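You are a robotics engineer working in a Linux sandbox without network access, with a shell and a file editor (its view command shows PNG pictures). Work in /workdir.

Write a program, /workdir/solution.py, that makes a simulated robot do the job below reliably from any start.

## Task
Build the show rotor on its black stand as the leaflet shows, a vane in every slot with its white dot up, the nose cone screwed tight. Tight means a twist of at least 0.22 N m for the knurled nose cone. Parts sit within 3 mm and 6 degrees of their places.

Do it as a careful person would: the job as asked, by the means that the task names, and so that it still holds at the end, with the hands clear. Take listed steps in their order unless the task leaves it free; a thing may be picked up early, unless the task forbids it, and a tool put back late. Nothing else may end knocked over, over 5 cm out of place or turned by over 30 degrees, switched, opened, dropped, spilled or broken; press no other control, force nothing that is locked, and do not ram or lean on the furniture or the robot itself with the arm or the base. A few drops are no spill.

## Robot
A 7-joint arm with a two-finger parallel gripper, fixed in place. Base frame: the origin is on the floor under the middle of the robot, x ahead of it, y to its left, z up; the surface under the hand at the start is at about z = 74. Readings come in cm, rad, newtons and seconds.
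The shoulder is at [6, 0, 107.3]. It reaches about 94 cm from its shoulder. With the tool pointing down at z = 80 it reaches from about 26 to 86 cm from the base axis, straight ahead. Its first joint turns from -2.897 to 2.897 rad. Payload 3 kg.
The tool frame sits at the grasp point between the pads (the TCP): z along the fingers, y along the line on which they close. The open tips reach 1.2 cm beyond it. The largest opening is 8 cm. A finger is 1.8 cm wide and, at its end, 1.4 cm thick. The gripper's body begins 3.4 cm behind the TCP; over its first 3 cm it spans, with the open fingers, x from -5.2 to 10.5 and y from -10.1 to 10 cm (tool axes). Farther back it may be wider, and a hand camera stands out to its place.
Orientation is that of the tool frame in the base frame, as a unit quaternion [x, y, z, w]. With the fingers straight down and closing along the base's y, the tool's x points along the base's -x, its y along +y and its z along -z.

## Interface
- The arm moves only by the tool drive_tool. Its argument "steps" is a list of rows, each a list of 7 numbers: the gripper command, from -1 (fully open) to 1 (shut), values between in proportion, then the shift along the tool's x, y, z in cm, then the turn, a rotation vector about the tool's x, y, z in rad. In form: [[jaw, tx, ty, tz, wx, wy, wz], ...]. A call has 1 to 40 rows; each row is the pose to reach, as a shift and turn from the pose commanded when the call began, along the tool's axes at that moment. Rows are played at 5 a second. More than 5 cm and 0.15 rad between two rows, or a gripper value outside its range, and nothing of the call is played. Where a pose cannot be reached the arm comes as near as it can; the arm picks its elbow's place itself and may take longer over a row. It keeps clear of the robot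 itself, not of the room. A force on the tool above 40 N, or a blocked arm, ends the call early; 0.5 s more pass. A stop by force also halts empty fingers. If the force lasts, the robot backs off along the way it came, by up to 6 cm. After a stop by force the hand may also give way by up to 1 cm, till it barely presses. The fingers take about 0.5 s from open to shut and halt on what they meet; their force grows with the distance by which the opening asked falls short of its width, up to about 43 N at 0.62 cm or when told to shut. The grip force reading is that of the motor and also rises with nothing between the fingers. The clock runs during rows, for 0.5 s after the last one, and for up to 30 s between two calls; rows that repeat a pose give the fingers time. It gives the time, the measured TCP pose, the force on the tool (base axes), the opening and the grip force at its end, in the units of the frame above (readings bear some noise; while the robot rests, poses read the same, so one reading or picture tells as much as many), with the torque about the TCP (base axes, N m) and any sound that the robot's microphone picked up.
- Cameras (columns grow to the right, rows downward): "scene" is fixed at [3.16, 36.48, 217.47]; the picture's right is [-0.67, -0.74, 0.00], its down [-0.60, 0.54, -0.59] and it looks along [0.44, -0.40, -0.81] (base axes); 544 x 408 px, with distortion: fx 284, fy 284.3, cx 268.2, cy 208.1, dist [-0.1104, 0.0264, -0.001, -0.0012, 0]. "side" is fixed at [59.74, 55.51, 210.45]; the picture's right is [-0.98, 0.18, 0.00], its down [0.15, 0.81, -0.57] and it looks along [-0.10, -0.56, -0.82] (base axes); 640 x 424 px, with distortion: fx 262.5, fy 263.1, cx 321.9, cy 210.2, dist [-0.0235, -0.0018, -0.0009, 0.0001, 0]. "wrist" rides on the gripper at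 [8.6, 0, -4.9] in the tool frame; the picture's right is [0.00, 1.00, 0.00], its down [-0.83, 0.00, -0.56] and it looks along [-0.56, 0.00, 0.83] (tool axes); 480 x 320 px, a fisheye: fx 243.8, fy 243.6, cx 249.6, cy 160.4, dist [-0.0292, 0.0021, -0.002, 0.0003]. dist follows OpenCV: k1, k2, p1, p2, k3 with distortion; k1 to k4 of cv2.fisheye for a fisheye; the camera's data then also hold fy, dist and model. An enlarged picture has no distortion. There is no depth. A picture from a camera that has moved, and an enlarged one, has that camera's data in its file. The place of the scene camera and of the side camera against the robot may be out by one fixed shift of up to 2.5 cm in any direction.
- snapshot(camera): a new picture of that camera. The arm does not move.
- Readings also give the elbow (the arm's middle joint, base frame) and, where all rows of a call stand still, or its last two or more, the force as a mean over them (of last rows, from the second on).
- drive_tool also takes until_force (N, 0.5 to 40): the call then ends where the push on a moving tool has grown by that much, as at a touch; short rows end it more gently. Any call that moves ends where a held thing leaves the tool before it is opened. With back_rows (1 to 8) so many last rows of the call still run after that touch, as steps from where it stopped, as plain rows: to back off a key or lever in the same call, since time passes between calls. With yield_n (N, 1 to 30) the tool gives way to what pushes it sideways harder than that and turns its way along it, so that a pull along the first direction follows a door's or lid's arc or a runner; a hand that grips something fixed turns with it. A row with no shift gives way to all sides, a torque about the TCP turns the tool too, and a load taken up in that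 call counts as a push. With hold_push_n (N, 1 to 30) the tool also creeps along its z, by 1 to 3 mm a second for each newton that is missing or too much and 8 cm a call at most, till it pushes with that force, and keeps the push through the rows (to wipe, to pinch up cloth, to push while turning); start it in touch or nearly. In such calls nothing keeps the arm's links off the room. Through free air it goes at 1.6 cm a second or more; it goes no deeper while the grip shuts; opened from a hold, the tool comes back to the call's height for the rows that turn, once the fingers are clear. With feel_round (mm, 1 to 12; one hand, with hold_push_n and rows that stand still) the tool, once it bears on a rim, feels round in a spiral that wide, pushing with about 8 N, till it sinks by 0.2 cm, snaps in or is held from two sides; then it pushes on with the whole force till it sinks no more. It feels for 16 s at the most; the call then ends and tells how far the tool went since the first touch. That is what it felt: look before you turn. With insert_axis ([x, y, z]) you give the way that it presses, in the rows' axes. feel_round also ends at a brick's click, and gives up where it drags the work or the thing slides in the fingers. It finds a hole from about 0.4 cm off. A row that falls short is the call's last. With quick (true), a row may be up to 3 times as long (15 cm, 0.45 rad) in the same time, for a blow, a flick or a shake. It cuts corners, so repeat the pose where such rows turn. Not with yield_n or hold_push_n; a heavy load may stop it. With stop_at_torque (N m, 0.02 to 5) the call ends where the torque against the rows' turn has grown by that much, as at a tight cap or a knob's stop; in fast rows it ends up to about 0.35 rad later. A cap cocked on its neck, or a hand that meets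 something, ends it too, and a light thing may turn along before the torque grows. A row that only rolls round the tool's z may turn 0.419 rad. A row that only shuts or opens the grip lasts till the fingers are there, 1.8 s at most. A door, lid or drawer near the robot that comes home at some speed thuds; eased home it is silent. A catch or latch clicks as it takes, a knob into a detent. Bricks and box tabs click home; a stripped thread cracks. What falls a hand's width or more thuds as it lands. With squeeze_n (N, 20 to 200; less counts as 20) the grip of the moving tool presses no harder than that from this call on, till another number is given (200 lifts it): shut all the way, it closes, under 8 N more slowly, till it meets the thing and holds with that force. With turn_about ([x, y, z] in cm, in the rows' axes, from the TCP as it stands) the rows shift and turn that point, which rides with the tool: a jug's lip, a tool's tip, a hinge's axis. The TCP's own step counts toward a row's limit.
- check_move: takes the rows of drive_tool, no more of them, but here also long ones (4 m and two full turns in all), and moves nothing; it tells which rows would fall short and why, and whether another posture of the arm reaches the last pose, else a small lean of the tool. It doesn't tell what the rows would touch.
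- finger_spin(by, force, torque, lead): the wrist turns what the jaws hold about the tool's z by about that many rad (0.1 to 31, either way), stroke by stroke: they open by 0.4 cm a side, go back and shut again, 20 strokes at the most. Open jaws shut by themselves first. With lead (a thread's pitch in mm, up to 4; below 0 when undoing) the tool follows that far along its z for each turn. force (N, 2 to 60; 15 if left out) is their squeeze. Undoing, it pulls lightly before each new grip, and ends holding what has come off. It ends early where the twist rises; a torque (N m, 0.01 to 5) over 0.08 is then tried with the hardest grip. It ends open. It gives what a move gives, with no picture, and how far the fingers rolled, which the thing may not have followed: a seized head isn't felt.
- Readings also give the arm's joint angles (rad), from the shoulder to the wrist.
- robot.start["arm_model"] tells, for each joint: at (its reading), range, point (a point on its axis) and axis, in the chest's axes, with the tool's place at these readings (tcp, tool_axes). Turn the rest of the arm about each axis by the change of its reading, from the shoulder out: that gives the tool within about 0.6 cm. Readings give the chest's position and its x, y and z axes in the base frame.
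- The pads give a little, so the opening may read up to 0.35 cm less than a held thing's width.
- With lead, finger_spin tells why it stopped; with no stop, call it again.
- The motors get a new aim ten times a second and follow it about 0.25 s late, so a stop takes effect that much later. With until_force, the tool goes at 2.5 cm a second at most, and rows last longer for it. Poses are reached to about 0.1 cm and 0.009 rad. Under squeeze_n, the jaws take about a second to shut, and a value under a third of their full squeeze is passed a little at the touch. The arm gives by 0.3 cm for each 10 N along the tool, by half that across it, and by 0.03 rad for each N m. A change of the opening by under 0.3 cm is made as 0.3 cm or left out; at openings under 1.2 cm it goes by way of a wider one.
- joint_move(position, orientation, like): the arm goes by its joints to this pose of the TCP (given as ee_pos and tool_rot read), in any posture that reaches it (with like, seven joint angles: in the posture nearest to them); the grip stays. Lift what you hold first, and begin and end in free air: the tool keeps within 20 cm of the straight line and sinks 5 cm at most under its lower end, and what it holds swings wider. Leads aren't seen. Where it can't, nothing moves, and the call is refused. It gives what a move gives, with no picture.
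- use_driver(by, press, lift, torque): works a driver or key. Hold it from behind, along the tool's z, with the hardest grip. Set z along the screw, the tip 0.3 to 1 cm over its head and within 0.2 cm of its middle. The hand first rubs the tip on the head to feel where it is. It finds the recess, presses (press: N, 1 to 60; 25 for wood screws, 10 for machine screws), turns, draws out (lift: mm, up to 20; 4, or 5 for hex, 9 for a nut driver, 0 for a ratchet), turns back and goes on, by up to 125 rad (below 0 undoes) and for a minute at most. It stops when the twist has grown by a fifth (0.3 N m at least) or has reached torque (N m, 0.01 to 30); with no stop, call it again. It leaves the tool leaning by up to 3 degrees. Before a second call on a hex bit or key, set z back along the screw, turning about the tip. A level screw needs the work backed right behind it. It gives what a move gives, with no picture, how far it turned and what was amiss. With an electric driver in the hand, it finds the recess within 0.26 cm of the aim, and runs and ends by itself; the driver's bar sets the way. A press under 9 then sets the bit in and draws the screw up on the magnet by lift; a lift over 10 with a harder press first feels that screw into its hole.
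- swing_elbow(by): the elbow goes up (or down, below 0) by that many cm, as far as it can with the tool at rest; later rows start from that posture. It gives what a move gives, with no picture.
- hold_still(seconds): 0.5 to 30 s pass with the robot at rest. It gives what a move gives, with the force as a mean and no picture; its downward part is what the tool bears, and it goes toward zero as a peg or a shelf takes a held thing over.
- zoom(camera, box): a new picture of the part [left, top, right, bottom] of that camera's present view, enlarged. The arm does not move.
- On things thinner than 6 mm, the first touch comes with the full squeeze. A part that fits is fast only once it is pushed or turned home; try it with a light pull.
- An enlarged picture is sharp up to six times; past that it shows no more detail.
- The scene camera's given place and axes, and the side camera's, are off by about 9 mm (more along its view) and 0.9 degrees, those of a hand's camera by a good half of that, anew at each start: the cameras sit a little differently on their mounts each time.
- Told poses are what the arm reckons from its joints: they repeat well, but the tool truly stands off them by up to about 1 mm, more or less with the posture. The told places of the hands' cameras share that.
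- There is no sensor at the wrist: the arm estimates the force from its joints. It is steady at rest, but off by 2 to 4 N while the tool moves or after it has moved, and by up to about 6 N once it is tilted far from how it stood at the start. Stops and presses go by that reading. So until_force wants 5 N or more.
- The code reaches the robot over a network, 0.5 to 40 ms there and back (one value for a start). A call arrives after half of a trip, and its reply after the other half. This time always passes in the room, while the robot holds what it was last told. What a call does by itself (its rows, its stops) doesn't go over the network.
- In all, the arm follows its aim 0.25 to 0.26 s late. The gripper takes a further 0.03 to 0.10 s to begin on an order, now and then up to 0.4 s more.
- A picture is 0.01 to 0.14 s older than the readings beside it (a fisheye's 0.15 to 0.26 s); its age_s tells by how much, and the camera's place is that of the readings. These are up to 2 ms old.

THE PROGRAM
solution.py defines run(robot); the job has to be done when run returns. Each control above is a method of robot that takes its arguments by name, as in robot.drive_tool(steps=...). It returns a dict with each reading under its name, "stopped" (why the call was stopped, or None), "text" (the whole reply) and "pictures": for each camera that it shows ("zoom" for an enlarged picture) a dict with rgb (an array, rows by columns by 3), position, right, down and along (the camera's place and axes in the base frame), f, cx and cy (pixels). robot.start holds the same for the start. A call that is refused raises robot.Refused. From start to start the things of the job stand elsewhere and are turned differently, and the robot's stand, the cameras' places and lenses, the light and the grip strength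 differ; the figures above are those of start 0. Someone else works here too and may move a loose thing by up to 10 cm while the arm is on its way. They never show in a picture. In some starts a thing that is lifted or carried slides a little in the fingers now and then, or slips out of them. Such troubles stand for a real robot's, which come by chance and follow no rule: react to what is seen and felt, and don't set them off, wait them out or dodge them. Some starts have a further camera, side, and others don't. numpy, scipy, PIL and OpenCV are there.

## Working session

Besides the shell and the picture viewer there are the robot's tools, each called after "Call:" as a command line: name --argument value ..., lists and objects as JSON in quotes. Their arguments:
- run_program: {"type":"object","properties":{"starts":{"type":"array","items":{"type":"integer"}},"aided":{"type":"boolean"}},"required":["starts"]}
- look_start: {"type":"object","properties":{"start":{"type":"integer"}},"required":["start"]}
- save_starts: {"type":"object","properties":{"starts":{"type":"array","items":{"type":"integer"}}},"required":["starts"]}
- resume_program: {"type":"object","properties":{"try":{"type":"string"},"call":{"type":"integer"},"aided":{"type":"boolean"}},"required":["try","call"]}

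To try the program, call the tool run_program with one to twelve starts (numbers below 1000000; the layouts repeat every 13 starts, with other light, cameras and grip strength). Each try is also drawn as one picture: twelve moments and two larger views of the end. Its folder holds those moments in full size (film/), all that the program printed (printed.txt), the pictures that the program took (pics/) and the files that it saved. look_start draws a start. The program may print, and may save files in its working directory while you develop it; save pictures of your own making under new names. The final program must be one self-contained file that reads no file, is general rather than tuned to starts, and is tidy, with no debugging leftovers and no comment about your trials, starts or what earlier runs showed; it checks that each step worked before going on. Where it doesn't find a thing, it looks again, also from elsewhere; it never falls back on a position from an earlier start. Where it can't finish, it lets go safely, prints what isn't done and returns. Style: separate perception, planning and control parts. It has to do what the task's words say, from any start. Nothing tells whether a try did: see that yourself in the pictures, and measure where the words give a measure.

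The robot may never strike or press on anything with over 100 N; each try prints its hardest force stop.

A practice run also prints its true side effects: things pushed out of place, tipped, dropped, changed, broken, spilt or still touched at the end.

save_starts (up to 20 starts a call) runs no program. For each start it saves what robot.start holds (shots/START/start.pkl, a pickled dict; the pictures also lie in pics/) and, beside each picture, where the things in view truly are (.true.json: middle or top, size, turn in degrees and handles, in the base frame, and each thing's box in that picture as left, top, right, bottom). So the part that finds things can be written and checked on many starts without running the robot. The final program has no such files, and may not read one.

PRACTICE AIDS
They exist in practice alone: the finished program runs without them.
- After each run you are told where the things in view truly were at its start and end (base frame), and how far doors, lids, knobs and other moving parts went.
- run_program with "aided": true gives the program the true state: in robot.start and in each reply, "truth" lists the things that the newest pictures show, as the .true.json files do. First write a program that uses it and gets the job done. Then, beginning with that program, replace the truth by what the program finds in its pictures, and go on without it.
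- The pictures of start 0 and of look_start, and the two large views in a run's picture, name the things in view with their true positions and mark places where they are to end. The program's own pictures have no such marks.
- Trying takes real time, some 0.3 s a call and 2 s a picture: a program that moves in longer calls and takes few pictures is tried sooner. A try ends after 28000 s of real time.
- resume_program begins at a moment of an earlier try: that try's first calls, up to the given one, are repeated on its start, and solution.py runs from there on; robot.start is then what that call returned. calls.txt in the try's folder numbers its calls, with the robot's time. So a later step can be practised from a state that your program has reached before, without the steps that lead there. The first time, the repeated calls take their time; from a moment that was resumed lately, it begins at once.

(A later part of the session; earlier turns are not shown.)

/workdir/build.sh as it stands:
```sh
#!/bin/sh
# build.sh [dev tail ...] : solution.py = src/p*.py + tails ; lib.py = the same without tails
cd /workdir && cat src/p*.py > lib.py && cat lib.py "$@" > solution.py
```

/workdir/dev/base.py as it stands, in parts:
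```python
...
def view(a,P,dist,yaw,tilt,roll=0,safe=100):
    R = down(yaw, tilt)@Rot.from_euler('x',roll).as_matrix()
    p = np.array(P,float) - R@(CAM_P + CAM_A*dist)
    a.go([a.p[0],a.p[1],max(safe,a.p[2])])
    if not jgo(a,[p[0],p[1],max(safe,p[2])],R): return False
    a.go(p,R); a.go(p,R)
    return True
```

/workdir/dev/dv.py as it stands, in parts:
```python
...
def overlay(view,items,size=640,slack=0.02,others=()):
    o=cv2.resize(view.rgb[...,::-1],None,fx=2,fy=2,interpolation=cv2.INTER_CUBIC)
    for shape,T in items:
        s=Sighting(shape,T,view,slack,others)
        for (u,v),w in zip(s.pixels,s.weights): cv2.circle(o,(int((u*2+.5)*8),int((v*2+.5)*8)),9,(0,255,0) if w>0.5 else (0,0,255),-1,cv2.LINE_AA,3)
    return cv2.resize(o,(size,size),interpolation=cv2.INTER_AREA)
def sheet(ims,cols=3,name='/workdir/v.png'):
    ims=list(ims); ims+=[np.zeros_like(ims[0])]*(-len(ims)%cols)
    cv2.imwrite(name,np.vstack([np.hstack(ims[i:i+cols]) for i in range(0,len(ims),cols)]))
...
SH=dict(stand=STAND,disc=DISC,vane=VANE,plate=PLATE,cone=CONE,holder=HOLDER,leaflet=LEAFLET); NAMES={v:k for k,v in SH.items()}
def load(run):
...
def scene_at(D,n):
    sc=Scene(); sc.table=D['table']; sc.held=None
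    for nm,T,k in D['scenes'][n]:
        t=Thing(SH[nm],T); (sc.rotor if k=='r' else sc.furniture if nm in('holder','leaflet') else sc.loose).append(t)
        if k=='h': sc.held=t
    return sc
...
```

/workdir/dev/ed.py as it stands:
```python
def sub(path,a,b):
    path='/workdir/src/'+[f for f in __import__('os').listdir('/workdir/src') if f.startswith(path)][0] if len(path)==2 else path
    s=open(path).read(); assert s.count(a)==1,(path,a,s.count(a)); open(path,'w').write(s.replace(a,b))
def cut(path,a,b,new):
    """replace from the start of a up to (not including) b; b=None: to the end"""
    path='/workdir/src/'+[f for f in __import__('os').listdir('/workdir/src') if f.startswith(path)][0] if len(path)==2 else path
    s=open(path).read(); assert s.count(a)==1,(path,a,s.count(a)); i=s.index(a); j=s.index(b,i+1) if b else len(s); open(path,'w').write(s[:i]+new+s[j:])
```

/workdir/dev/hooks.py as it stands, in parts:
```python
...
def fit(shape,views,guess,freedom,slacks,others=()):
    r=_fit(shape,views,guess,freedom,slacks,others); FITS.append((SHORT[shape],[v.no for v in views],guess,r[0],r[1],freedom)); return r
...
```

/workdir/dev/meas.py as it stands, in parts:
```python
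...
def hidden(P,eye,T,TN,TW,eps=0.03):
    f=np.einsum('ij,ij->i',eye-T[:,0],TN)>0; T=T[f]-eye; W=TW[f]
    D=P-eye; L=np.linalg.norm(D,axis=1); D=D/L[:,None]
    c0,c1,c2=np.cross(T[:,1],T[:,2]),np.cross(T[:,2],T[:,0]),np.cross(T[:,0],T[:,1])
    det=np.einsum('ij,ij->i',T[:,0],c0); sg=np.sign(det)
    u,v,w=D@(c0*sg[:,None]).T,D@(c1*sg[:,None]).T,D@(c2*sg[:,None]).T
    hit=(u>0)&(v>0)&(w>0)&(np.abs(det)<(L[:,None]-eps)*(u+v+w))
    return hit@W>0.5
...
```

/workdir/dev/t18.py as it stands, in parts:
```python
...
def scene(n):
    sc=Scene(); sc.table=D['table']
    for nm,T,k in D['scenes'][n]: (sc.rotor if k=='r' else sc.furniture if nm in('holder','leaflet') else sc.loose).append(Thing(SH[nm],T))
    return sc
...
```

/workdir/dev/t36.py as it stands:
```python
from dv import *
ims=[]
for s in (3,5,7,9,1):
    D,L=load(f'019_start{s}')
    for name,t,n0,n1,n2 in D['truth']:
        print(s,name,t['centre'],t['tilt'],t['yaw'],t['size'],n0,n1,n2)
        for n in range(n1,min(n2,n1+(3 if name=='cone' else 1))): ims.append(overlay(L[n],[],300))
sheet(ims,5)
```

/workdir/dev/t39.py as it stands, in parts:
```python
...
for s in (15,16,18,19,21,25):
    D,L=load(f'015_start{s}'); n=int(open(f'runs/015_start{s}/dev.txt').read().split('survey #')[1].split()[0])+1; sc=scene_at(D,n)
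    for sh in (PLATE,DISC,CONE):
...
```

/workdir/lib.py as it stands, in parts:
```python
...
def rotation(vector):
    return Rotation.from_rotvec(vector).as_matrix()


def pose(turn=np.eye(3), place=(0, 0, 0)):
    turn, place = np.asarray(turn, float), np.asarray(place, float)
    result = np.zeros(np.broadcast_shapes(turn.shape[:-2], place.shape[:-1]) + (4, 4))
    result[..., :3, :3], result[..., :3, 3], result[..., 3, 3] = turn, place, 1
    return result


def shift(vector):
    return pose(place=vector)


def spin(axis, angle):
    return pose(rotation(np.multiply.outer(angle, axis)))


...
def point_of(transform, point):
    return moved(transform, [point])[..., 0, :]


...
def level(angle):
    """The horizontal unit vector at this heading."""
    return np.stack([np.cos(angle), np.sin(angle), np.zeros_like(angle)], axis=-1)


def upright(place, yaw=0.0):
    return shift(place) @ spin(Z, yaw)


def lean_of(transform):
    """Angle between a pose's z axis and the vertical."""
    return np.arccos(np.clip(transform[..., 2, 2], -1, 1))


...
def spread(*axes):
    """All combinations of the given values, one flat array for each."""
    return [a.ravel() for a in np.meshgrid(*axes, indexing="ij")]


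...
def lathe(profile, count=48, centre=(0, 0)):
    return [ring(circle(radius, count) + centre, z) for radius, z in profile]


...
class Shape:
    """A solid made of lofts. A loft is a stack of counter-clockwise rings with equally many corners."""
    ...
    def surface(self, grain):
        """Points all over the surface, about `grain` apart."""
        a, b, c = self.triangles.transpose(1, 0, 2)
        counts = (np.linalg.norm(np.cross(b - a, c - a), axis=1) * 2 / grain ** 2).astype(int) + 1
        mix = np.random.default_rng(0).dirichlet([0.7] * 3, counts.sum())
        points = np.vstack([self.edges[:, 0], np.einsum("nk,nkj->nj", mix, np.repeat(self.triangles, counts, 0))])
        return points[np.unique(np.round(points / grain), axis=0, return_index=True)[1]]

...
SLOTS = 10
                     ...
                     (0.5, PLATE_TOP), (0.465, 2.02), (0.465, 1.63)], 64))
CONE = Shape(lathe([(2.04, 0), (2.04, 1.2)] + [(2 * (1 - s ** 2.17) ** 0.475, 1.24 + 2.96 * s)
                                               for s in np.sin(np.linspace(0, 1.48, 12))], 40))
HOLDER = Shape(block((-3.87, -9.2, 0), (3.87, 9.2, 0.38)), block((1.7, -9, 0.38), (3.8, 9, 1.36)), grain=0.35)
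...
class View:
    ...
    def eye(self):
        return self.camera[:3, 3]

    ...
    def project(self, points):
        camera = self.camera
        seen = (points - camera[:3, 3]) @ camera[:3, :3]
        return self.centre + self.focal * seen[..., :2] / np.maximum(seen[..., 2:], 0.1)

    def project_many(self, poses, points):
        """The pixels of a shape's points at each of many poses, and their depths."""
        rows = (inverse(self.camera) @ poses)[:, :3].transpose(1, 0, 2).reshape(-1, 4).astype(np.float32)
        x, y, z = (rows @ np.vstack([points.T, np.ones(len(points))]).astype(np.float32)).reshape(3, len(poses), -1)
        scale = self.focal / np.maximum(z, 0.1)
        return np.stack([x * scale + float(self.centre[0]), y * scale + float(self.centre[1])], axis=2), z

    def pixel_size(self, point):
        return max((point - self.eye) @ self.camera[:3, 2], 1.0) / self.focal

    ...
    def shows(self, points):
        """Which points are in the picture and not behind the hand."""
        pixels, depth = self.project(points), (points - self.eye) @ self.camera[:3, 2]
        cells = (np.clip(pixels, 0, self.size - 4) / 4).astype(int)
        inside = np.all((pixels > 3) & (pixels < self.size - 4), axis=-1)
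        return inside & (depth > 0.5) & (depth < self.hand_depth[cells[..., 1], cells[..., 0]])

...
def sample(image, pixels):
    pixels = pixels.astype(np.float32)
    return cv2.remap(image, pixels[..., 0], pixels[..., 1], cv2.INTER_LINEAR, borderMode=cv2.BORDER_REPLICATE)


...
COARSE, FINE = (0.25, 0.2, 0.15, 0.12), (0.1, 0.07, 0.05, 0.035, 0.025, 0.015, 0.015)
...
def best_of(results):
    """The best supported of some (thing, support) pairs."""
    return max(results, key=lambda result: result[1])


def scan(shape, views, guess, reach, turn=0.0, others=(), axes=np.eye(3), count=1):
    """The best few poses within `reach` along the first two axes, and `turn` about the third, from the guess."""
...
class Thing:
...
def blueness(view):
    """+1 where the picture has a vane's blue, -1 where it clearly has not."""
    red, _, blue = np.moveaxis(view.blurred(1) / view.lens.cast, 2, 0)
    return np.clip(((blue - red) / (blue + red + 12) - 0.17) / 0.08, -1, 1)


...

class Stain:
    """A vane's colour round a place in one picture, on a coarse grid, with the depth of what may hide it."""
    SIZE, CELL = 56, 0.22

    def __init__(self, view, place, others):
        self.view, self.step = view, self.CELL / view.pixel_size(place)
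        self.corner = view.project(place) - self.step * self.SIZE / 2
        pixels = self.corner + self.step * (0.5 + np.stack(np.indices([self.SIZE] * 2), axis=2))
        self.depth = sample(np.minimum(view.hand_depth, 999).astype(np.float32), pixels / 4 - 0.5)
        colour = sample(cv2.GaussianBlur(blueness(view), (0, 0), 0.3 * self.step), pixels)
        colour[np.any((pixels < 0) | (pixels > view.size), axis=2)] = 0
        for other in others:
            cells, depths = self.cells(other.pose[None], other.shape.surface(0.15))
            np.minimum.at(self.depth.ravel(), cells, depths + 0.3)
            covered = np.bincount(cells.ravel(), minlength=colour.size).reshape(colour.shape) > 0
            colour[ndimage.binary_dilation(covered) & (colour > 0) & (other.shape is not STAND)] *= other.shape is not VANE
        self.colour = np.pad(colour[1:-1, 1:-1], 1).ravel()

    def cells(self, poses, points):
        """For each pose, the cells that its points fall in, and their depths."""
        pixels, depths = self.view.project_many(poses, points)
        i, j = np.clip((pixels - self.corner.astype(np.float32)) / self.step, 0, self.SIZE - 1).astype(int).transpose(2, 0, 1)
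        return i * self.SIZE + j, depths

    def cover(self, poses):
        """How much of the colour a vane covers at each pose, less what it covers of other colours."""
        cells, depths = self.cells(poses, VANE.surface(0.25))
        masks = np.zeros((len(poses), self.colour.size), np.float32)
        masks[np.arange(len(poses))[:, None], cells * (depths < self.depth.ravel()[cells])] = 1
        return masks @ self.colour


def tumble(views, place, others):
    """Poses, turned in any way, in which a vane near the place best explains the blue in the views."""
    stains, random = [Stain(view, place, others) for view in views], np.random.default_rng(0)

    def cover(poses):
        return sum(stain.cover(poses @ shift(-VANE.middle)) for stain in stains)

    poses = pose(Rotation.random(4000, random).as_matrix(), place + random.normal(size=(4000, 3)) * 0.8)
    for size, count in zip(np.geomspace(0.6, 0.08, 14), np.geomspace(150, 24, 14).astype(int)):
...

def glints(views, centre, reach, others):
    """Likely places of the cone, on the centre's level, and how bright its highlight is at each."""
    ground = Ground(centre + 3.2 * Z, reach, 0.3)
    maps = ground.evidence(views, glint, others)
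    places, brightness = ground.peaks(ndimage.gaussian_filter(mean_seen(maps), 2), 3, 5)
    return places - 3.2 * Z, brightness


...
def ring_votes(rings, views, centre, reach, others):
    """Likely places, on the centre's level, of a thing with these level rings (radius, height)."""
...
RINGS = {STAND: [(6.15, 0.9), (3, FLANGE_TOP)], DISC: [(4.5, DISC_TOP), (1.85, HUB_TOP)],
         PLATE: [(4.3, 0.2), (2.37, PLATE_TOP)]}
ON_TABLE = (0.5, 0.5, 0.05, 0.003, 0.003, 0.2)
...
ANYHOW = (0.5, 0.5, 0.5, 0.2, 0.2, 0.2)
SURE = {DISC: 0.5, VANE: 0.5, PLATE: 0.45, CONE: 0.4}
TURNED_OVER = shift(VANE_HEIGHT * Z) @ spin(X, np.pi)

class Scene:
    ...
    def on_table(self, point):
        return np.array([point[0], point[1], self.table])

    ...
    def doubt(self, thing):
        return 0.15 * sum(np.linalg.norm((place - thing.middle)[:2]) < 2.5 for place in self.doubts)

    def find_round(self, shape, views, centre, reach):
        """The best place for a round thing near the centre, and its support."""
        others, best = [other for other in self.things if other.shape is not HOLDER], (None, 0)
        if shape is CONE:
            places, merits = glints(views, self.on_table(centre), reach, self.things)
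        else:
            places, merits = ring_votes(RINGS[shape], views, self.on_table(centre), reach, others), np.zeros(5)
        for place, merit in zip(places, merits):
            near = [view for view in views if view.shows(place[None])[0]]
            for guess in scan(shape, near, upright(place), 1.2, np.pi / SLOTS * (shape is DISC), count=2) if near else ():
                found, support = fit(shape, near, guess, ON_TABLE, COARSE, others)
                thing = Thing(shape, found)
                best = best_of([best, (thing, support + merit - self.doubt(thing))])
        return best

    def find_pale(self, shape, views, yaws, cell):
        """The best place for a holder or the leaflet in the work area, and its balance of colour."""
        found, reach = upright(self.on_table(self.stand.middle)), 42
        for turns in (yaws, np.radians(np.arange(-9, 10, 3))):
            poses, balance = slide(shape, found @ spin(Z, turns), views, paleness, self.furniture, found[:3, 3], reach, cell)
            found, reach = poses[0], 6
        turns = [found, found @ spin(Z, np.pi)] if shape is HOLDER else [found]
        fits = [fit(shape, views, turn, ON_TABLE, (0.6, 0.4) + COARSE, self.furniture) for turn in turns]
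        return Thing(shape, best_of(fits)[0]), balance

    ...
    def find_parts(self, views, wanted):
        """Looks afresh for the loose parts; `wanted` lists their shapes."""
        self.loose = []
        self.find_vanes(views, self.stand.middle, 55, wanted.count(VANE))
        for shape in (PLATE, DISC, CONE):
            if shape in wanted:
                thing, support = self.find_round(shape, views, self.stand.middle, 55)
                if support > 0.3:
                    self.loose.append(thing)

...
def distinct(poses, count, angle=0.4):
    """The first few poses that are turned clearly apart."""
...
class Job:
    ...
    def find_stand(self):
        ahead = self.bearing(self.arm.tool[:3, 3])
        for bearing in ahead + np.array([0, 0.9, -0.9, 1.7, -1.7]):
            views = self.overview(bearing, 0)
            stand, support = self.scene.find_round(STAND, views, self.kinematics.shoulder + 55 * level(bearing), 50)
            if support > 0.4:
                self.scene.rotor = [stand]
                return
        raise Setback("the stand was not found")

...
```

View /workdir/v.png

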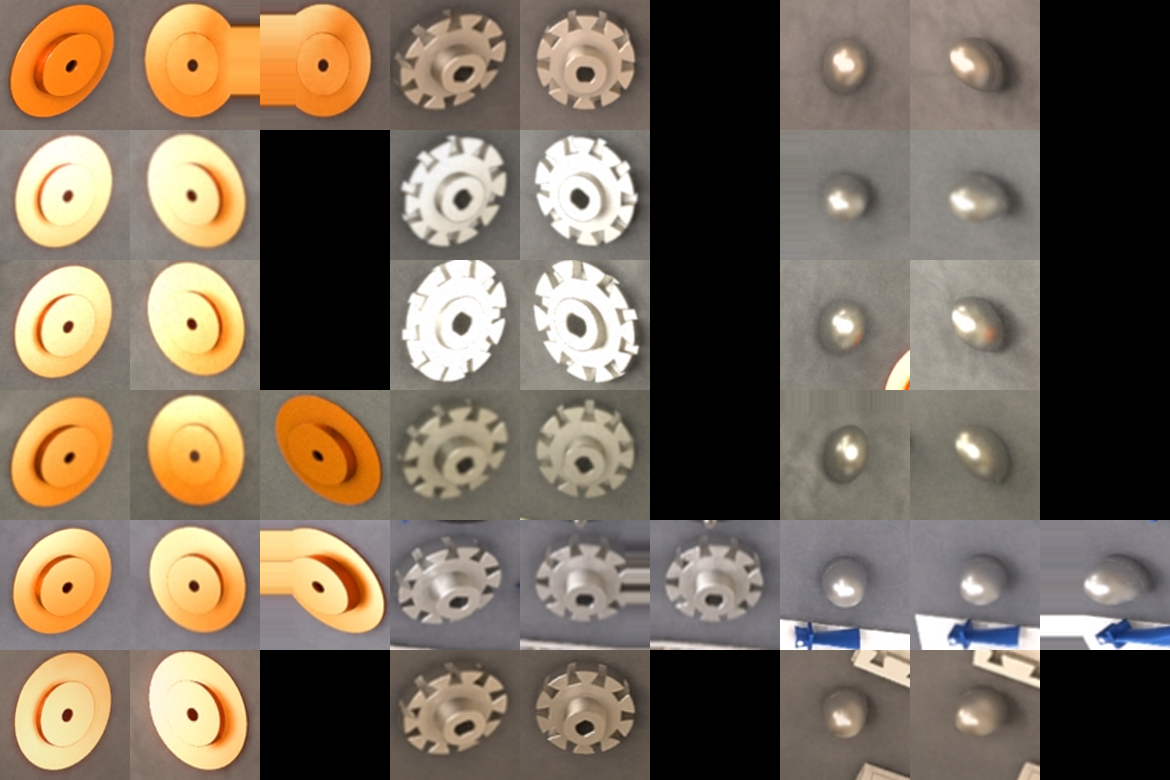

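```bash
cd /workdir && cat dev/ed.py; cat > dev/t40.py <<'E'
from dv import *
for run in [f'015_start{s}' for s in range(14,26)]+[f'019_start{s}' for s in (1,3,5,7,9)]:
    D,L=load(run); out={}
    for name,nos,guess,found,sup,free in D['fits']:
        if name in('disc','plate','cone') and tuple(free)==ON_TABLE and max(nos)<6: out.setdefault(name,[]).append((round(sup,2),tuple(found[:2,3].round())))
    t=''
    for k,v in out.items():
        b=max(v); o=max([x for x in v if np.linalg.norm(np.subtract(x[1],b[1]))>3]+[(0,0)]); t+=f' {k} {b[0]:.2f}/{o[0]:.2f}'
    print(run,t)
E
python3 dev/t40.py; cat runs/015_start*/dev.txt | grep -E 'inspect (disc|plate|cone)' | awk '{print $4,$5,$NF}' | sort | tr '\n' ';'; python3 dev/t36.py
```

```text
def sub(path,a,b):
    path='/workdir/src/'+[f for f in __import__('os').listdir('/workdir/src') if f.startswith(path)][0] if len(path)==2 else path
    s=open(path).read(); assert s.count(a)==1,(path,a,s.count(a)); open(path,'w').write(s.replace(a,b))
def cut(path,a,b,new):
    """replace from the start of a up to (not including) b; b=None: to the end"""
    path='/workdir/src/'+[f for f in __import__('os').listdir('/workdir/src') if f.startswith(path)][0] if len(path)==2 else path
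    s=open(path).read(); assert s.count(a)==1,(path,a,s.count(a)); i=s.index(a); j=s.index(b,i+1) if b else len(s); open(path,'w').write(s[:i]+new+s[j:])
015_start14  plate 0.73/0.52 disc 0.76/0.32 cone 0.51/0.50
015_start15  plate 0.71/0.57 disc 0.70/0.31 cone 0.57/0.46
015_start16  plate 0.84/0.46 disc 0.75/0.36 cone 0.52/0.42
015_start17  plate 0.73/0.45 disc 0.69/0.39 cone 0.42/0.36
015_start18  plate 0.76/0.37 disc 0.67/0.27 cone 0.38/0.26
015_start19  plate 0.79/0.48 disc 0.76/0.26 cone 0.42/0.41
015_start20  plate 0.68/0.47 disc 0.76/0.34 cone 0.58/0.48
015_start21  plate 0.78/0.57 disc 0.70/0.35 cone 0.54/0.37
015_start22  plate 0.77/0.48 disc 0.74/0.29 cone 0.56/0.52
015_start23 
015_start24  plate 0.76/0.51 disc 0.79/0.29 cone 0.47/0.44
015_start25  plate 0.79/0.56 disc 0.75/0.33 cone 0.55/0.47
019_start1  plate 0.80/0.51 disc 0.75/0.32 cone 0.59/0.43
019_start3  plate 0.87/0.49 disc 0.77/0.43 cone 0.51/0.38
019_start5  plate 0.86/0.43 disc 0.71/0.31 cone 0.50/0.45
019_start7  plate 0.77/0.43 disc 0.62/0.37 cone 0.47/0.42
019_start9  plate 0.84/0.50 disc 0.77/0.30 cone 0.59/0.51
cone False 0.11>0.12(18);cone False 0.11>0.12(18);cone False 0.12>0.15(18);cone False 0.12>0.17(18);cone False 0.14>0.16(18);cone False 0.15>0.15(18);cone False 0.17>0.17(17);cone False 0.18>0.19(18);cone False 0.18>0.20(18);cone False 0.20>0.22(18);cone False 0.21>0.28(18);cone False 0.23>0.27(18);cone False 0.26>0.32(18);cone True 0.59>0.59(18);cone True 0.62>0.64(18);cone True 0.64>0.65(18);cone True 0.66>0.78(7);cone True 0.69;cone True 0.71;cone True 0.74;cone True 0.75;cone True 0.77;cone True 0.79;cone True 0.80;cone True 0.80;cone True 0.80;cone True 0.80;cone True 0.81;cone True 0.81;cone True 0.82;cone True 0.85;disc True 0.71>0.73(6);disc True 0.72>0.73(6);disc True 0.72>0.74(6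);disc True 0.73>0.74(6);disc True 0.73>0.75(6);disc True 0.73>0.75(6);disc True 0.74>0.74(6);disc True 0.75>0.77(6);disc True 0.78>0.80(6);disc True 0.79>0.79(6);disc True 0.79>0.80(6);disc True 0.80>0.82(6);disc True 0.80>0.83(6);disc True 0.80>0.83(6);disc True 0.81>0.81(6);disc True 0.81>0.83(6);plate True 0.74;plate True 0.74;plate True 0.74;plate True 0.74;plate True 0.75;plate True 0.75;plate True 0.77;plate True 0.77;plate True 0.77;plate True 0.78;plate True 0.78;plate True 0.80;plate True 0.81;plate True 0.82;plate True 0.82;plate True 0.84;3 cone [61.9, 6.6, 75.9] 99 -2.0 [4.0, 4.0, 4.2] 14 18 21
3 disc [39.3, 41.6, 118.5] 6 97.0 [8.9, 8.9, 4.3] 53 57 60
5 cone [71.5, 15.4, 75.9] 99 71.0 [4.0, 4.0, 4.2] 14 18 21
5 plate [41.7, 25.4, 76.4] 19 119.0 [8.6, 8.6, 2.1] 35 39 42
7 cone [41.6, -29.5, 75.9] 99 135.0 [4.0, 4.0, 4.2] 14 18 21
7 plate [50.2, -13.6, 76.4] 19 -9.0 [8.6, 8.6, 2.1] 23 27 30
7 disc [66.2, -9.2, 76.5] 5 -95.0 [8.9, 8.9, 4.3] 33 37 40
9 cone [74.1, 4.1, 75.9] 99 -41.0 [4.0, 4.0, 4.2] 14 18 21
9 plate [55.2, 9.1, 76.4] 19 70.0 [8.6, 8.6, 2.1] 23 39 42
9 disc [71.2, -1.9, 76.7] 8 -1.0 [8.9, 8.9, 4.3] 44 60 63
1 plate [31.3, 47.7, 76.3] 18 -2.0 [8.6, 8.6, 2.1] 42 46 49
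```

```bash
cd /workdir && grep -E 'inspect cone|!!.*cone' runs/015_start*/dev.txt | cut -c10-130
```

```text
start14/dev.txt:[513]  #120 inspect cone True 52.27 19.49 74.18 0.4 -0.3 -0.4 sup 0.85
start14/dev.txt:[777] !! #124 the nose cone does not get tight <build persist mount tighten> 
start14/dev.txt:[794]  #129 inspect cone False 50.02 56.64 74.03 0.0 0.0 0.1 sup 0.11>0.12(18)
start14/dev.txt:[794] !! #129 the nose cone is not where it was <pick approach inspect> 
start14/dev.txt:[811]  #134 inspect cone False 69.56 43.05 74.03 0.0 0.0 -0.5 sup 0.18>0.19(18)
start14/dev.txt:[811] !! #134 the nose cone is not where it was <pick approach inspect> 
start14/dev.txt:[893]  #163 inspect cone False 80.10 46.94 74.03 0.0 -0.0 1.0 sup 0.20>0.22(18)
start14/dev.txt:[893] !! #163 the nose cone is not where it was <pick approach inspect> 
start15/dev.txt:[524]  #106 inspect cone True 46.77 -14.87 74.19 -0.1 -0.5 -0.1 sup 0.81
start16/dev.txt:[537]  #112 inspect cone True 69.59 -22.63 74.03 -0.3 -0.7 1.3 sup 0.59>0.59(18)
start16/dev.txt:[859] !! #116 the nose cone does not get tight <build persist mount tighten> 
start16/dev.txt:[890]  #125 inspect cone False 60.83 24.57 73.98 -0.0 0.0 -1.4 sup 0.17>0.17(17)
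start16/dev.txt:[890] !! #125 the nose cone is not where it was <pick approach inspect> 
start16/dev.txt:[912]  #132 inspect cone False 67.02 22.64 73.98 -0.0 0.0 -0.3 sup 0.11>0.12(18)
start16/dev.txt:[912] !! #132 the nose cone is not where it was <pick approach inspect> 
start17/dev.txt:[58]  #12 inspect cone True 47.48 22.27 74.10 0.3 -0.4 0.4 sup 0.71
start18/dev.txt:[668]  #136 inspect cone True 46.04 -11.66 74.18 -0.4 -0.7 1.3 sup 0.69
start19/dev.txt:[444]  #100 inspect cone False 41.97 -13.37 74.01 0.0 0.0 0.9 sup 0.14>0.16(18)
start19/dev.txt:[444] !! #100 the nose cone is not where it was <pick approach inspect> 
start19/dev.txt:[462]  #105 inspect cone True 35.73 -8.44 74.24 -0.0 -0.6 -0.3 sup 0.75
start19/dev.txt:[482]  #108 inspect cone True 42.57 31.08 74.24 0.1 -0.4 40.4 sup 0.74
start19/dev.txt:[813] !! #112 the nose cone does not get tight <build persist mount tighten> 
start19/dev.txt:[830]  #117 inspect cone False 73.15 -7.71 74.01 0.0 0.0 0.0 sup 0.12>0.15(18)
start19/dev.txt:[830] !! #117 the nose cone is not where it was <pick approach inspect> 
start19/dev.txt:[880]  #136 inspect cone False 77.79 29.06 74.01 -0.0 -0.0 1.1 sup 0.26>0.32(18)
start19/dev.txt:[880] !! #136 the nose cone is not where it was <pick approach inspect> 
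start19/dev.txt:[900]  #143 inspect cone False 76.97 -8.91 74.00 -0.0 -0.0 -1.9 sup 0.23>0.27(18)
start19/dev.txt:[900] !! #143 the nose cone is not where it was <pick approach inspect> 
start19/dev.txt:[927]  #152 inspect cone False 72.95 3.36 74.01 -0.0 -0.0 -0.1 sup 0.12>0.17(18)
start19/dev.txt:[927] !! #152 the nose cone is not where it was <pick approach inspect> 
start19/dev.txt:[948]  #159 inspect cone False 65.46 23.85 74.01 0.0 -0.0 1.0 sup 0.18>0.20(18)
start19/dev.txt:[948] !! #159 the nose cone is not where it was <pick approach inspect> 
start20/dev.txt:[750]  #178 inspect cone True 48.51 -52.50 73.97 -0.5 -0.2 0.7 sup 0.66>0.78(7)
start21/dev.txt:[297]  #71 inspect cone True 70.36 -16.24 74.19 0.5 0.5 -0.1 sup 0.80
start21/dev.txt:[424]  #106 inspect cone True 70.21 -16.40 74.24 0.2 -0.4 1.5 sup 0.82
start21/dev.txt:[445]  #109 inspect cone True 46.76 5.88 74.23 0.4 -0.7 0.7 sup 0.80
start21/dev.txt:[460]  #112 inspect cone True 46.65 5.83 74.22 0.4 -0.3 -0.7 sup 0.81
start22/dev.txt:[61]  #12 inspect cone True 71.48 -1.62 74.07 0.2 -0.9 1.3 sup 0.80
start22/dev.txt:[471]  #103 inspect cone True 46.08 -12.59 74.10 0.4 -0.9 -19.6 sup 0.79
start22/dev.txt:[900] !! #107 the nose cone does not get tight <build persist mount tighten> 
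start22/dev.txt:[963]  #128 inspect cone False 86.67 11.67 73.99 -0.0 -0.0 -0.0 sup 0.21>0.28(18)
start22/dev.txt:[963] !! #128 the nose cone is not where it was <pick approach inspect> 
start22/dev.txt:[1040]  #155 inspect cone False 73.65 6.07 74.00 0.0 0.0 0.5 sup 0.15>0.15(18)
start22/dev.txt:[1040] !! #155 the nose cone is not where it was <pick approach inspect> 
start23/dev.txt:[960]  #199 inspect cone True 66.69 29.21 74.10 0.3 -1.3 3.6 sup 0.62>0.64(18)
start23/dev.txt:[982]  #204 inspect cone True 66.84 28.71 74.10 -0.4 -1.4 3.2 sup 0.64>0.65(18)
start24/dev.txt:[513]  #108 inspect cone True 46.28 -9.63 74.15 -0.1 -0.5 -0.2 sup 0.77
start25/dev.txt:[687]  #140 inspect cone True 80.89 -1.84 74.08 -0.1 -0.8 2.6 sup 0.80
```

View /workdir/v.png

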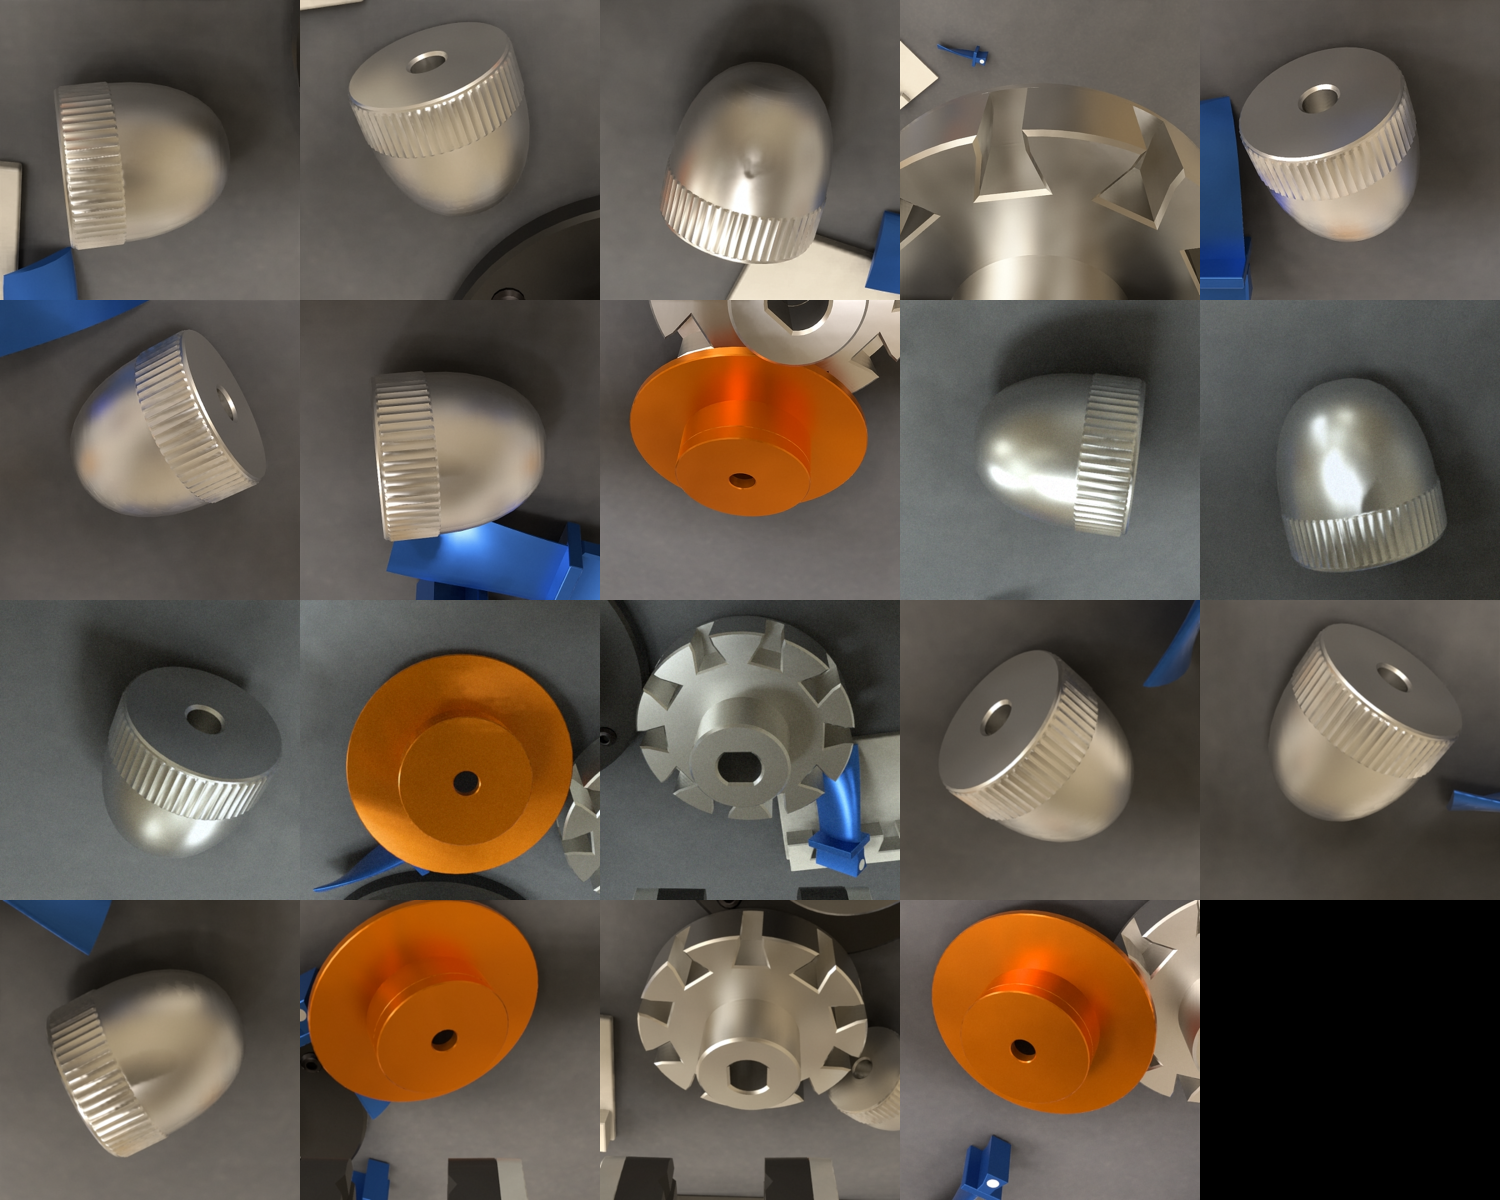

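```bash
cd /workdir && cp -r src src_bak_0600 && PYTHONPATH=dev:$PYTHONPATH python3 - <<'E'
from ed import *
sub('p2','''CONE = Shape(lathe([(2.04, 0), (2.04, 1.2)] + [(2 * (1 - s ** 2.17) ** 0.475, 1.24 + 2.96 * s)
                                               for s in np.sin(np.linspace(0, 1.48, 12))], 40))''',
'''CONE = Shape(lathe([(0.44, 0.6), (0.44, 0), (2.04, 0), (2.04, 1.2)]
                   + [(2 * (1 - s ** 2.17) ** 0.475, 1.24 + 2.96 * s) for s in np.sin(np.linspace(0, 1.48, 12))], 40))''')
cut('p4','class Stain:','def glints(','''class Stain:
    """A vane's colour round a place in one picture, on a coarse grid, with the depth of what may hide it."""
    CELL = 0.22

    def __init__(self, view, place, reach, others):
        self.view, self.size, self.step = view, int(2 * reach / self.CELL), self.CELL / view.pixel_size(place)
        self.corner = (view.project(place) - self.step * self.size / 2).astype(np.float32)
        pixels = self.corner + self.step * (0.5 + np.stack(np.indices([self.size] * 2), axis=2))
        self.depth = sample(np.minimum(view.hand_depth, 999).astype(np.float32), pixels / 4 - 0.5).ravel()
        colour = sample(cv2.GaussianBlur(blueness(view), (0, 0), 0.3 * self.step), pixels)
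        colour[np.any((pixels < 0) | (pixels > view.size), axis=2)] = 0
        for other in others:
            cells, depths = self.cells(other.pose[None], other.shape.surface(0.15))
            np.minimum.at(self.depth, cells, depths + 0.3)
            if other.shape is VANE:
                covered = np.bincount(cells.ravel(), minlength=colour.size).reshape(colour.shape) > 0
                colour[ndimage.binary_dilation(covered) & (colour > 0)] = 0
        self.colour = np.pad(colour[1:-1, 1:-1], 1).ravel()

    def cells(self, poses, points):
        """For each pose, the cells that its points fall in, and their depths."""
        pixels, depths = self.view.project_many(poses, points)
        i, j = np.clip((pixels - self.corner) / self.step, 0, self.size - 1).astype(int).transpose(2, 0, 1)
        return i * self.size + j, depths

    def shown(self, poses, points):
        """The cells of the points, and an empty one for those that are hidden."""
        cells, depths = self.cells(poses, points)
        return cells * (depths < self.depth[cells])

    def cover(self, poses):
        """How much of the colour a vane covers at each pose, less what it covers of other colours."""
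        masks = np.zeros((len(poses), self.colour.size), np.float32)
        masks[np.arange(len(poses))[:, None], self.shown(poses, VANE.surface(0.25))] = 1
        return masks @ self.colour


def stray_blue(views, centre, others):
    """The place round and above the centre where the views agree best on a blue that the other things do not
    explain; None if they agree nowhere."""
    steps, heights = np.arange(-13, 13.1, 0.4), np.arange(0.4, 12, 0.4)
    points = centre + np.column_stack(spread(steps, steps, heights))
    stains = [Stain(view, centre + 5 * Z, 17, others) for view in views]
    votes = sum(stain.colour[stain.shown(np.eye(4)[None], points)[0]] for stain in stains)
    density = ndimage.gaussian_filter(np.clip(votes - 1, 0, 1).reshape(len(steps), len(steps), -1), 2.5, mode="constant")
    return points[density.argmax()] if density.max() > 0.03 else None


def tumble(views, place, others):
    """Poses, turned in any way, in which a vane near the place best explains the blue in the views."""
    stains, random = [Stain(view, place, 6.2, others) for view in views], np.random.default_rng(0)

    def best_first(poses):
        return poses[np.argsort(-sum(stain.cover(poses @ shift(-VANE.middle)) for stain in stains))]

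    poses = pose(Rotation.random(4000, random).as_matrix(), place + random.normal(size=(4000, 3)) * 0.8)
    for size, count in zip(np.geomspace(0.6, 0.08, 14), np.geomspace(150, 24, 14).astype(int)):
        poses = np.repeat(distinct(best_first(poses), count, max(size, 0.25)), 1200 // count, axis=0)
        shakes = random.normal(size=(len(poses), 6)) * size * [1, 1, 1, 0.35, 0.35, 0.35]
        shakes[::1200 // count] = 0
        poses = pose(rotation(shakes[:, 3:]) @ poses[:, :3, :3], poses[:, :3, 3] + shakes[:, :3])
    for found in distinct(best_first(poses), 6):
        yield from found @ shift(-VANE.middle) @ np.array([np.eye(4), TURNED_OVER])


def topple(shape, views, middle, others):
    """The pose and support of a round part that may lean or lie near a point."""
    tilts = [(yaw, 1.73) for yaw in np.arange(12) * np.pi / 6] if shape is CONE else [(k * np.pi / 3, 0.33) for k in range(6)]
    poses = [shift(middle) @ spin(level(yaw), tilt) @ shift(-shape.middle) for yaw, tilt in [(0, 0)] + tilts]

    def from_view(view):
        guesses = (scan(shape, [view], at, 1.5, np.pi / SLOTS * (shape is DISC), others)[0] for at in poses)
        found, _ = best_of(fit(shape, [view], guess, ANYHOW, COARSE, others) for guess in guesses)
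        return fit(shape, views, found, ANYHOW, (0.4,) + COARSE, others)

    return best_of(map(from_view, views))


''')
cut('p4','    def find_round(','    def find_pale(','''    def find_round(self, shape, views, centre, reach, astray=False):
        """The best place for a round thing on the centre's level, and its support. One that is astray may lean or lie."""
        others, best = [other for other in self.things if other.shape is not HOLDER], (None, 0)
        masked = self.things if centre[2] < self.table + 1 else []
        if shape is CONE:
            places, merits = glints(views, centre, reach, masked)
        else:
            places, merits = ring_votes(RINGS[shape], views, centre, reach, set(masked) & set(others)), np.zeros(5)
        for place, merit in zip(places, merits):
            near = [view for view in views if view.shows(place[None])[0]]
            if near and astray:
                fits = [topple(shape, near, place + shape.middle, others)]
            else:
                guesses = scan(shape, near, upright(place), 1.2, np.pi / SLOTS * (shape is DISC), count=2) if near else ()
                fits = [fit(shape, near, guess, ON_TABLE, COARSE, others) for guess in guesses]
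            for found, support in fits:
                thing = Thing(shape, found)
                best = best_of([best, (thing, support + merit - self.doubt(thing) - LESS_LIKELY * astray)])
        return best

''')
sub('p4','''TURNED_OVER = shift''','''LESS_LIKELY = 0.1
TURNED_OVER = shift''')
sub('p7','''            stand, support = self.scene.find_round(STAND, views, self.kinematics.shoulder + 55 * level(bearing), 50)''',
'''            centre = self.scene.on_table(self.kinematics.shoulder + 55 * level(bearing))
            stand, support = self.scene.find_round(STAND, views, centre, 50)''')
sub('p4','self.find_round(shape, views, self.stand.middle, 55)','self.find_round(shape, views, self.on_table(self.stand.middle), 55)')
E
./build.sh dev/hooks.py; cat > dev/t41.py <<'E'
from dv import *
for s in map(int,sys.argv[1:]):
    D,L=load(f'019_start{s}')
    for name,t,n0,n1,n2 in D['truth']:
        if t['centre'][2]>100: continue
        sh=SH[name]; sc=scene_at(D,n1); sc.loose=[x for x in sc.loose if x.shape is VANE]; V=[L[n] for n in range(n0,n0+4)]; c=np.array(t['centre']); out=[]
        for a in (False,True):
            t0=time.time(); th,su=sc.find_round(sh,V,sc.on_table(sc.stand.middle),55,a); out.append('%.2f d%s tilt %.0f %.0fs'%(su,(th.middle-c).round(1),np.degrees(lean_of(th.pose)),time.time()-t0))
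        print(s,name,t['tilt'],*out,sep=' | ')
        for n in range(n1,n2):
            f,su=topple(sh,[L[n]],c+(.6,-.5,-.5),[]); f,su=fit(sh,[L[n]],f,ANYHOW,FINE); print('     close %.2f'%su,(point_of(f,sh.middle)-c).round(2),'%.0f'%np.degrees(lean_of(f)))
E
python3 dev/t41.py 1 3 5 > /tmp/a & python3 dev/t41.py 7 9; wait; cat /tmp/a
```

```text
7 | cone | 99 | 0.88 d[-0.   0.3  0.2] tilt 0 1s | 0.82 d[14.5 22.   0.3] tilt 99 9s
     close 0.34 [-0.39  0.34 -0.48] 85
     close 0.28 [ 0.68  0.99 -0.74] 14
     close 0.25 [ 1.35 -0.45 -0.4 ] 101
7 | plate | 19 | 0.45 d[ 0.3 -0.1 -1.3] tilt 0 2s | 0.69 d[-0. -0. -0.] tilt 18 8s
     close 0.77 [ 0.   -0.04  0.06] 19
     close 0.73 [ 0.01 -0.03  0.01] 19
     close 0.67 [-0.05 -0.08  0.02] 19
7 | disc | 5 | 0.57 d[-0.1  0.  -0.3] tilt 0 3s | 0.56 d[-0.1 -0.   0. ] tilt 7 14s
     close 0.69 [-0.02 -0.05  0.15] 5
     close 0.74 [0.01 0.07 0.11] 5
     close 0.72 [-0.01 -0.04  0.11] 5
9 | cone | 99 | 0.99 d[-25.   17.    0.3] tilt 0 2s | 1.00 d[-24.2  16.6   0.6] tilt 97 10s
     close 0.73 [-0.03  0.15  0.14] 99
     close 0.69 [0.11 0.06 0.14] 99
     close 0.36 [-0.86 -0.02 -0.26] 105
9 | plate | 19 | 0.51 d[-3.1 13.6 -1.3] tilt 0 2s | 0.77 d[ 0.  -0.1 -0.1] tilt 18 7s
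     close 0.76 [-0.12 -0.03  0.07] 19
     close 0.77 [-0.04 -0.09  0.08] 19
     close 0.78 [-0.06  0.11  0.07] 19
9 | disc | 8 | 0.63 d[ 0.3 -0.  -0.4] tilt 0 3s | 0.62 d[ 0.1  0.  -0.1] tilt 8 12s
     close 0.79 [-0.03  0.03  0.16] 8
     close 0.81 [ 0.09 -0.06  0.2 ] 8
     close 0.78 [ 0.02 -0.01  0.15] 8
1 | plate | 18 | 0.52 d[-0.1  0.3 -1.2] tilt 0 2s | 0.69 d[ 0.  -0.2 -0.1] tilt 17 9s
     close 0.82 [ 0.11 -0.07  0.04] 18
     close 0.87 [0.11 0.02 0.02] 18
     close 0.81 [ 0.06 -0.22  0.07] 18
3 | cone | 99 | 1.06 d[-19.2  23.9   0. ] tilt 0 1s | 1.10 d[-19.7  22.8  -0.3] tilt 11 7s
     close 0.40 [ 1.4  -0.16 -0.73] 14
     close 0.61 [-0.01  0.08 -0.24] 100
     close 0.38 [ 0.14 -0.87  0.17] 8
5 | cone | 99 | 0.87 d[-37.4   9.3   0.2] tilt 0 1s | 0.94 d[-35.5   6.4  -0. ] tilt 5 8s
     close 0.77 [ 0.08 -0.06 -0.04] 99
     close 0.70 [0.04 0.09 0.06] 100
     close 0.44 [-0.02 -0.23 -0.56] 85
5 | plate | 19 | 0.43 d[-0.1  0.3 -1.4] tilt 0 2s | 0.75 d[-0.1  0.  -0.1] tilt 18 8s
     close 0.80 [0.02 0.05 0.06] 19
     close 0.80 [-0.03  0.05  0.03] 19
     close 0.86 [0.02 0.04 0.06] 19
```

```bash
cd /workdir && cat > dev/t42.py <<'E'
from dv import *
ims=[]; rng=np.random.default_rng(0)
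for s in (3,5,7,9):
    D,L=load(f'019_start{s}'); name,t,n0,n1,n2=D['truth'][0]; c=np.array(t['centre'])
    for n in range(n1,n2):
        v=L[n]; R=[fit(CONE,[v],shift(c+(0,0,.1))@spin(level(y),1.73)@shift(-CONE.middle),(.3,.3,.2,.05,.05,.2),COARSE+FINE) for y in np.arange(36)*np.pi/18]
        f,su=best_of(R); print(s,n,'%.2f'%su,(point_of(f,CONE.middle)-c).round(2),np.degrees(lean_of(f)).round(),sum(r[1]>su-.05 for r in R),'second %.2f'%max(r[1] for r in R if r[0][:3,2]@f[:3,2]<.9))
        ims.append(overlay(v,[(CONE,f)],360)); pickle.dump(f,open(f'/tmp/cone{s}_{n}.pkl','wb'))
sheet(ims,4)
E
python3 dev/t42.py
```

```text
3 18 0.65 [-0.11 -0.09  0.01] 101.0 2 second 0.33
3 19 0.71 [-0.03  0.04 -0.08] 99.0 3 second 0.29
3 20 0.66 [-0.16  0.06 -0.09] 99.0 2 second 0.35
5 18 0.77 [ 0.08 -0.06 -0.04] 99.0 3 second 0.28
5 19 0.71 [0.04 0.09 0.06] 100.0 1 second 0.33
5 20 0.64 [-0.01  0.14  0.06] 100.0 2 second 0.42
7 18 0.47 [-0.16  0.02  0.12] 101.0 3 second 0.35
7 19 0.51 [-0.08 -0.09  0.09] 100.0 4 second 0.29
7 20 0.59 [-0.08 -0.12  0.08] 99.0 1 second 0.26
9 18 0.73 [-0.03  0.15  0.14] 99.0 2 second 0.30
9 19 0.69 [0.11 0.06 0.14] 99.0 2 second 0.30
9 20 0.53 [0.01 0.23 0.1 ] 100.0 2 second 0.32
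```

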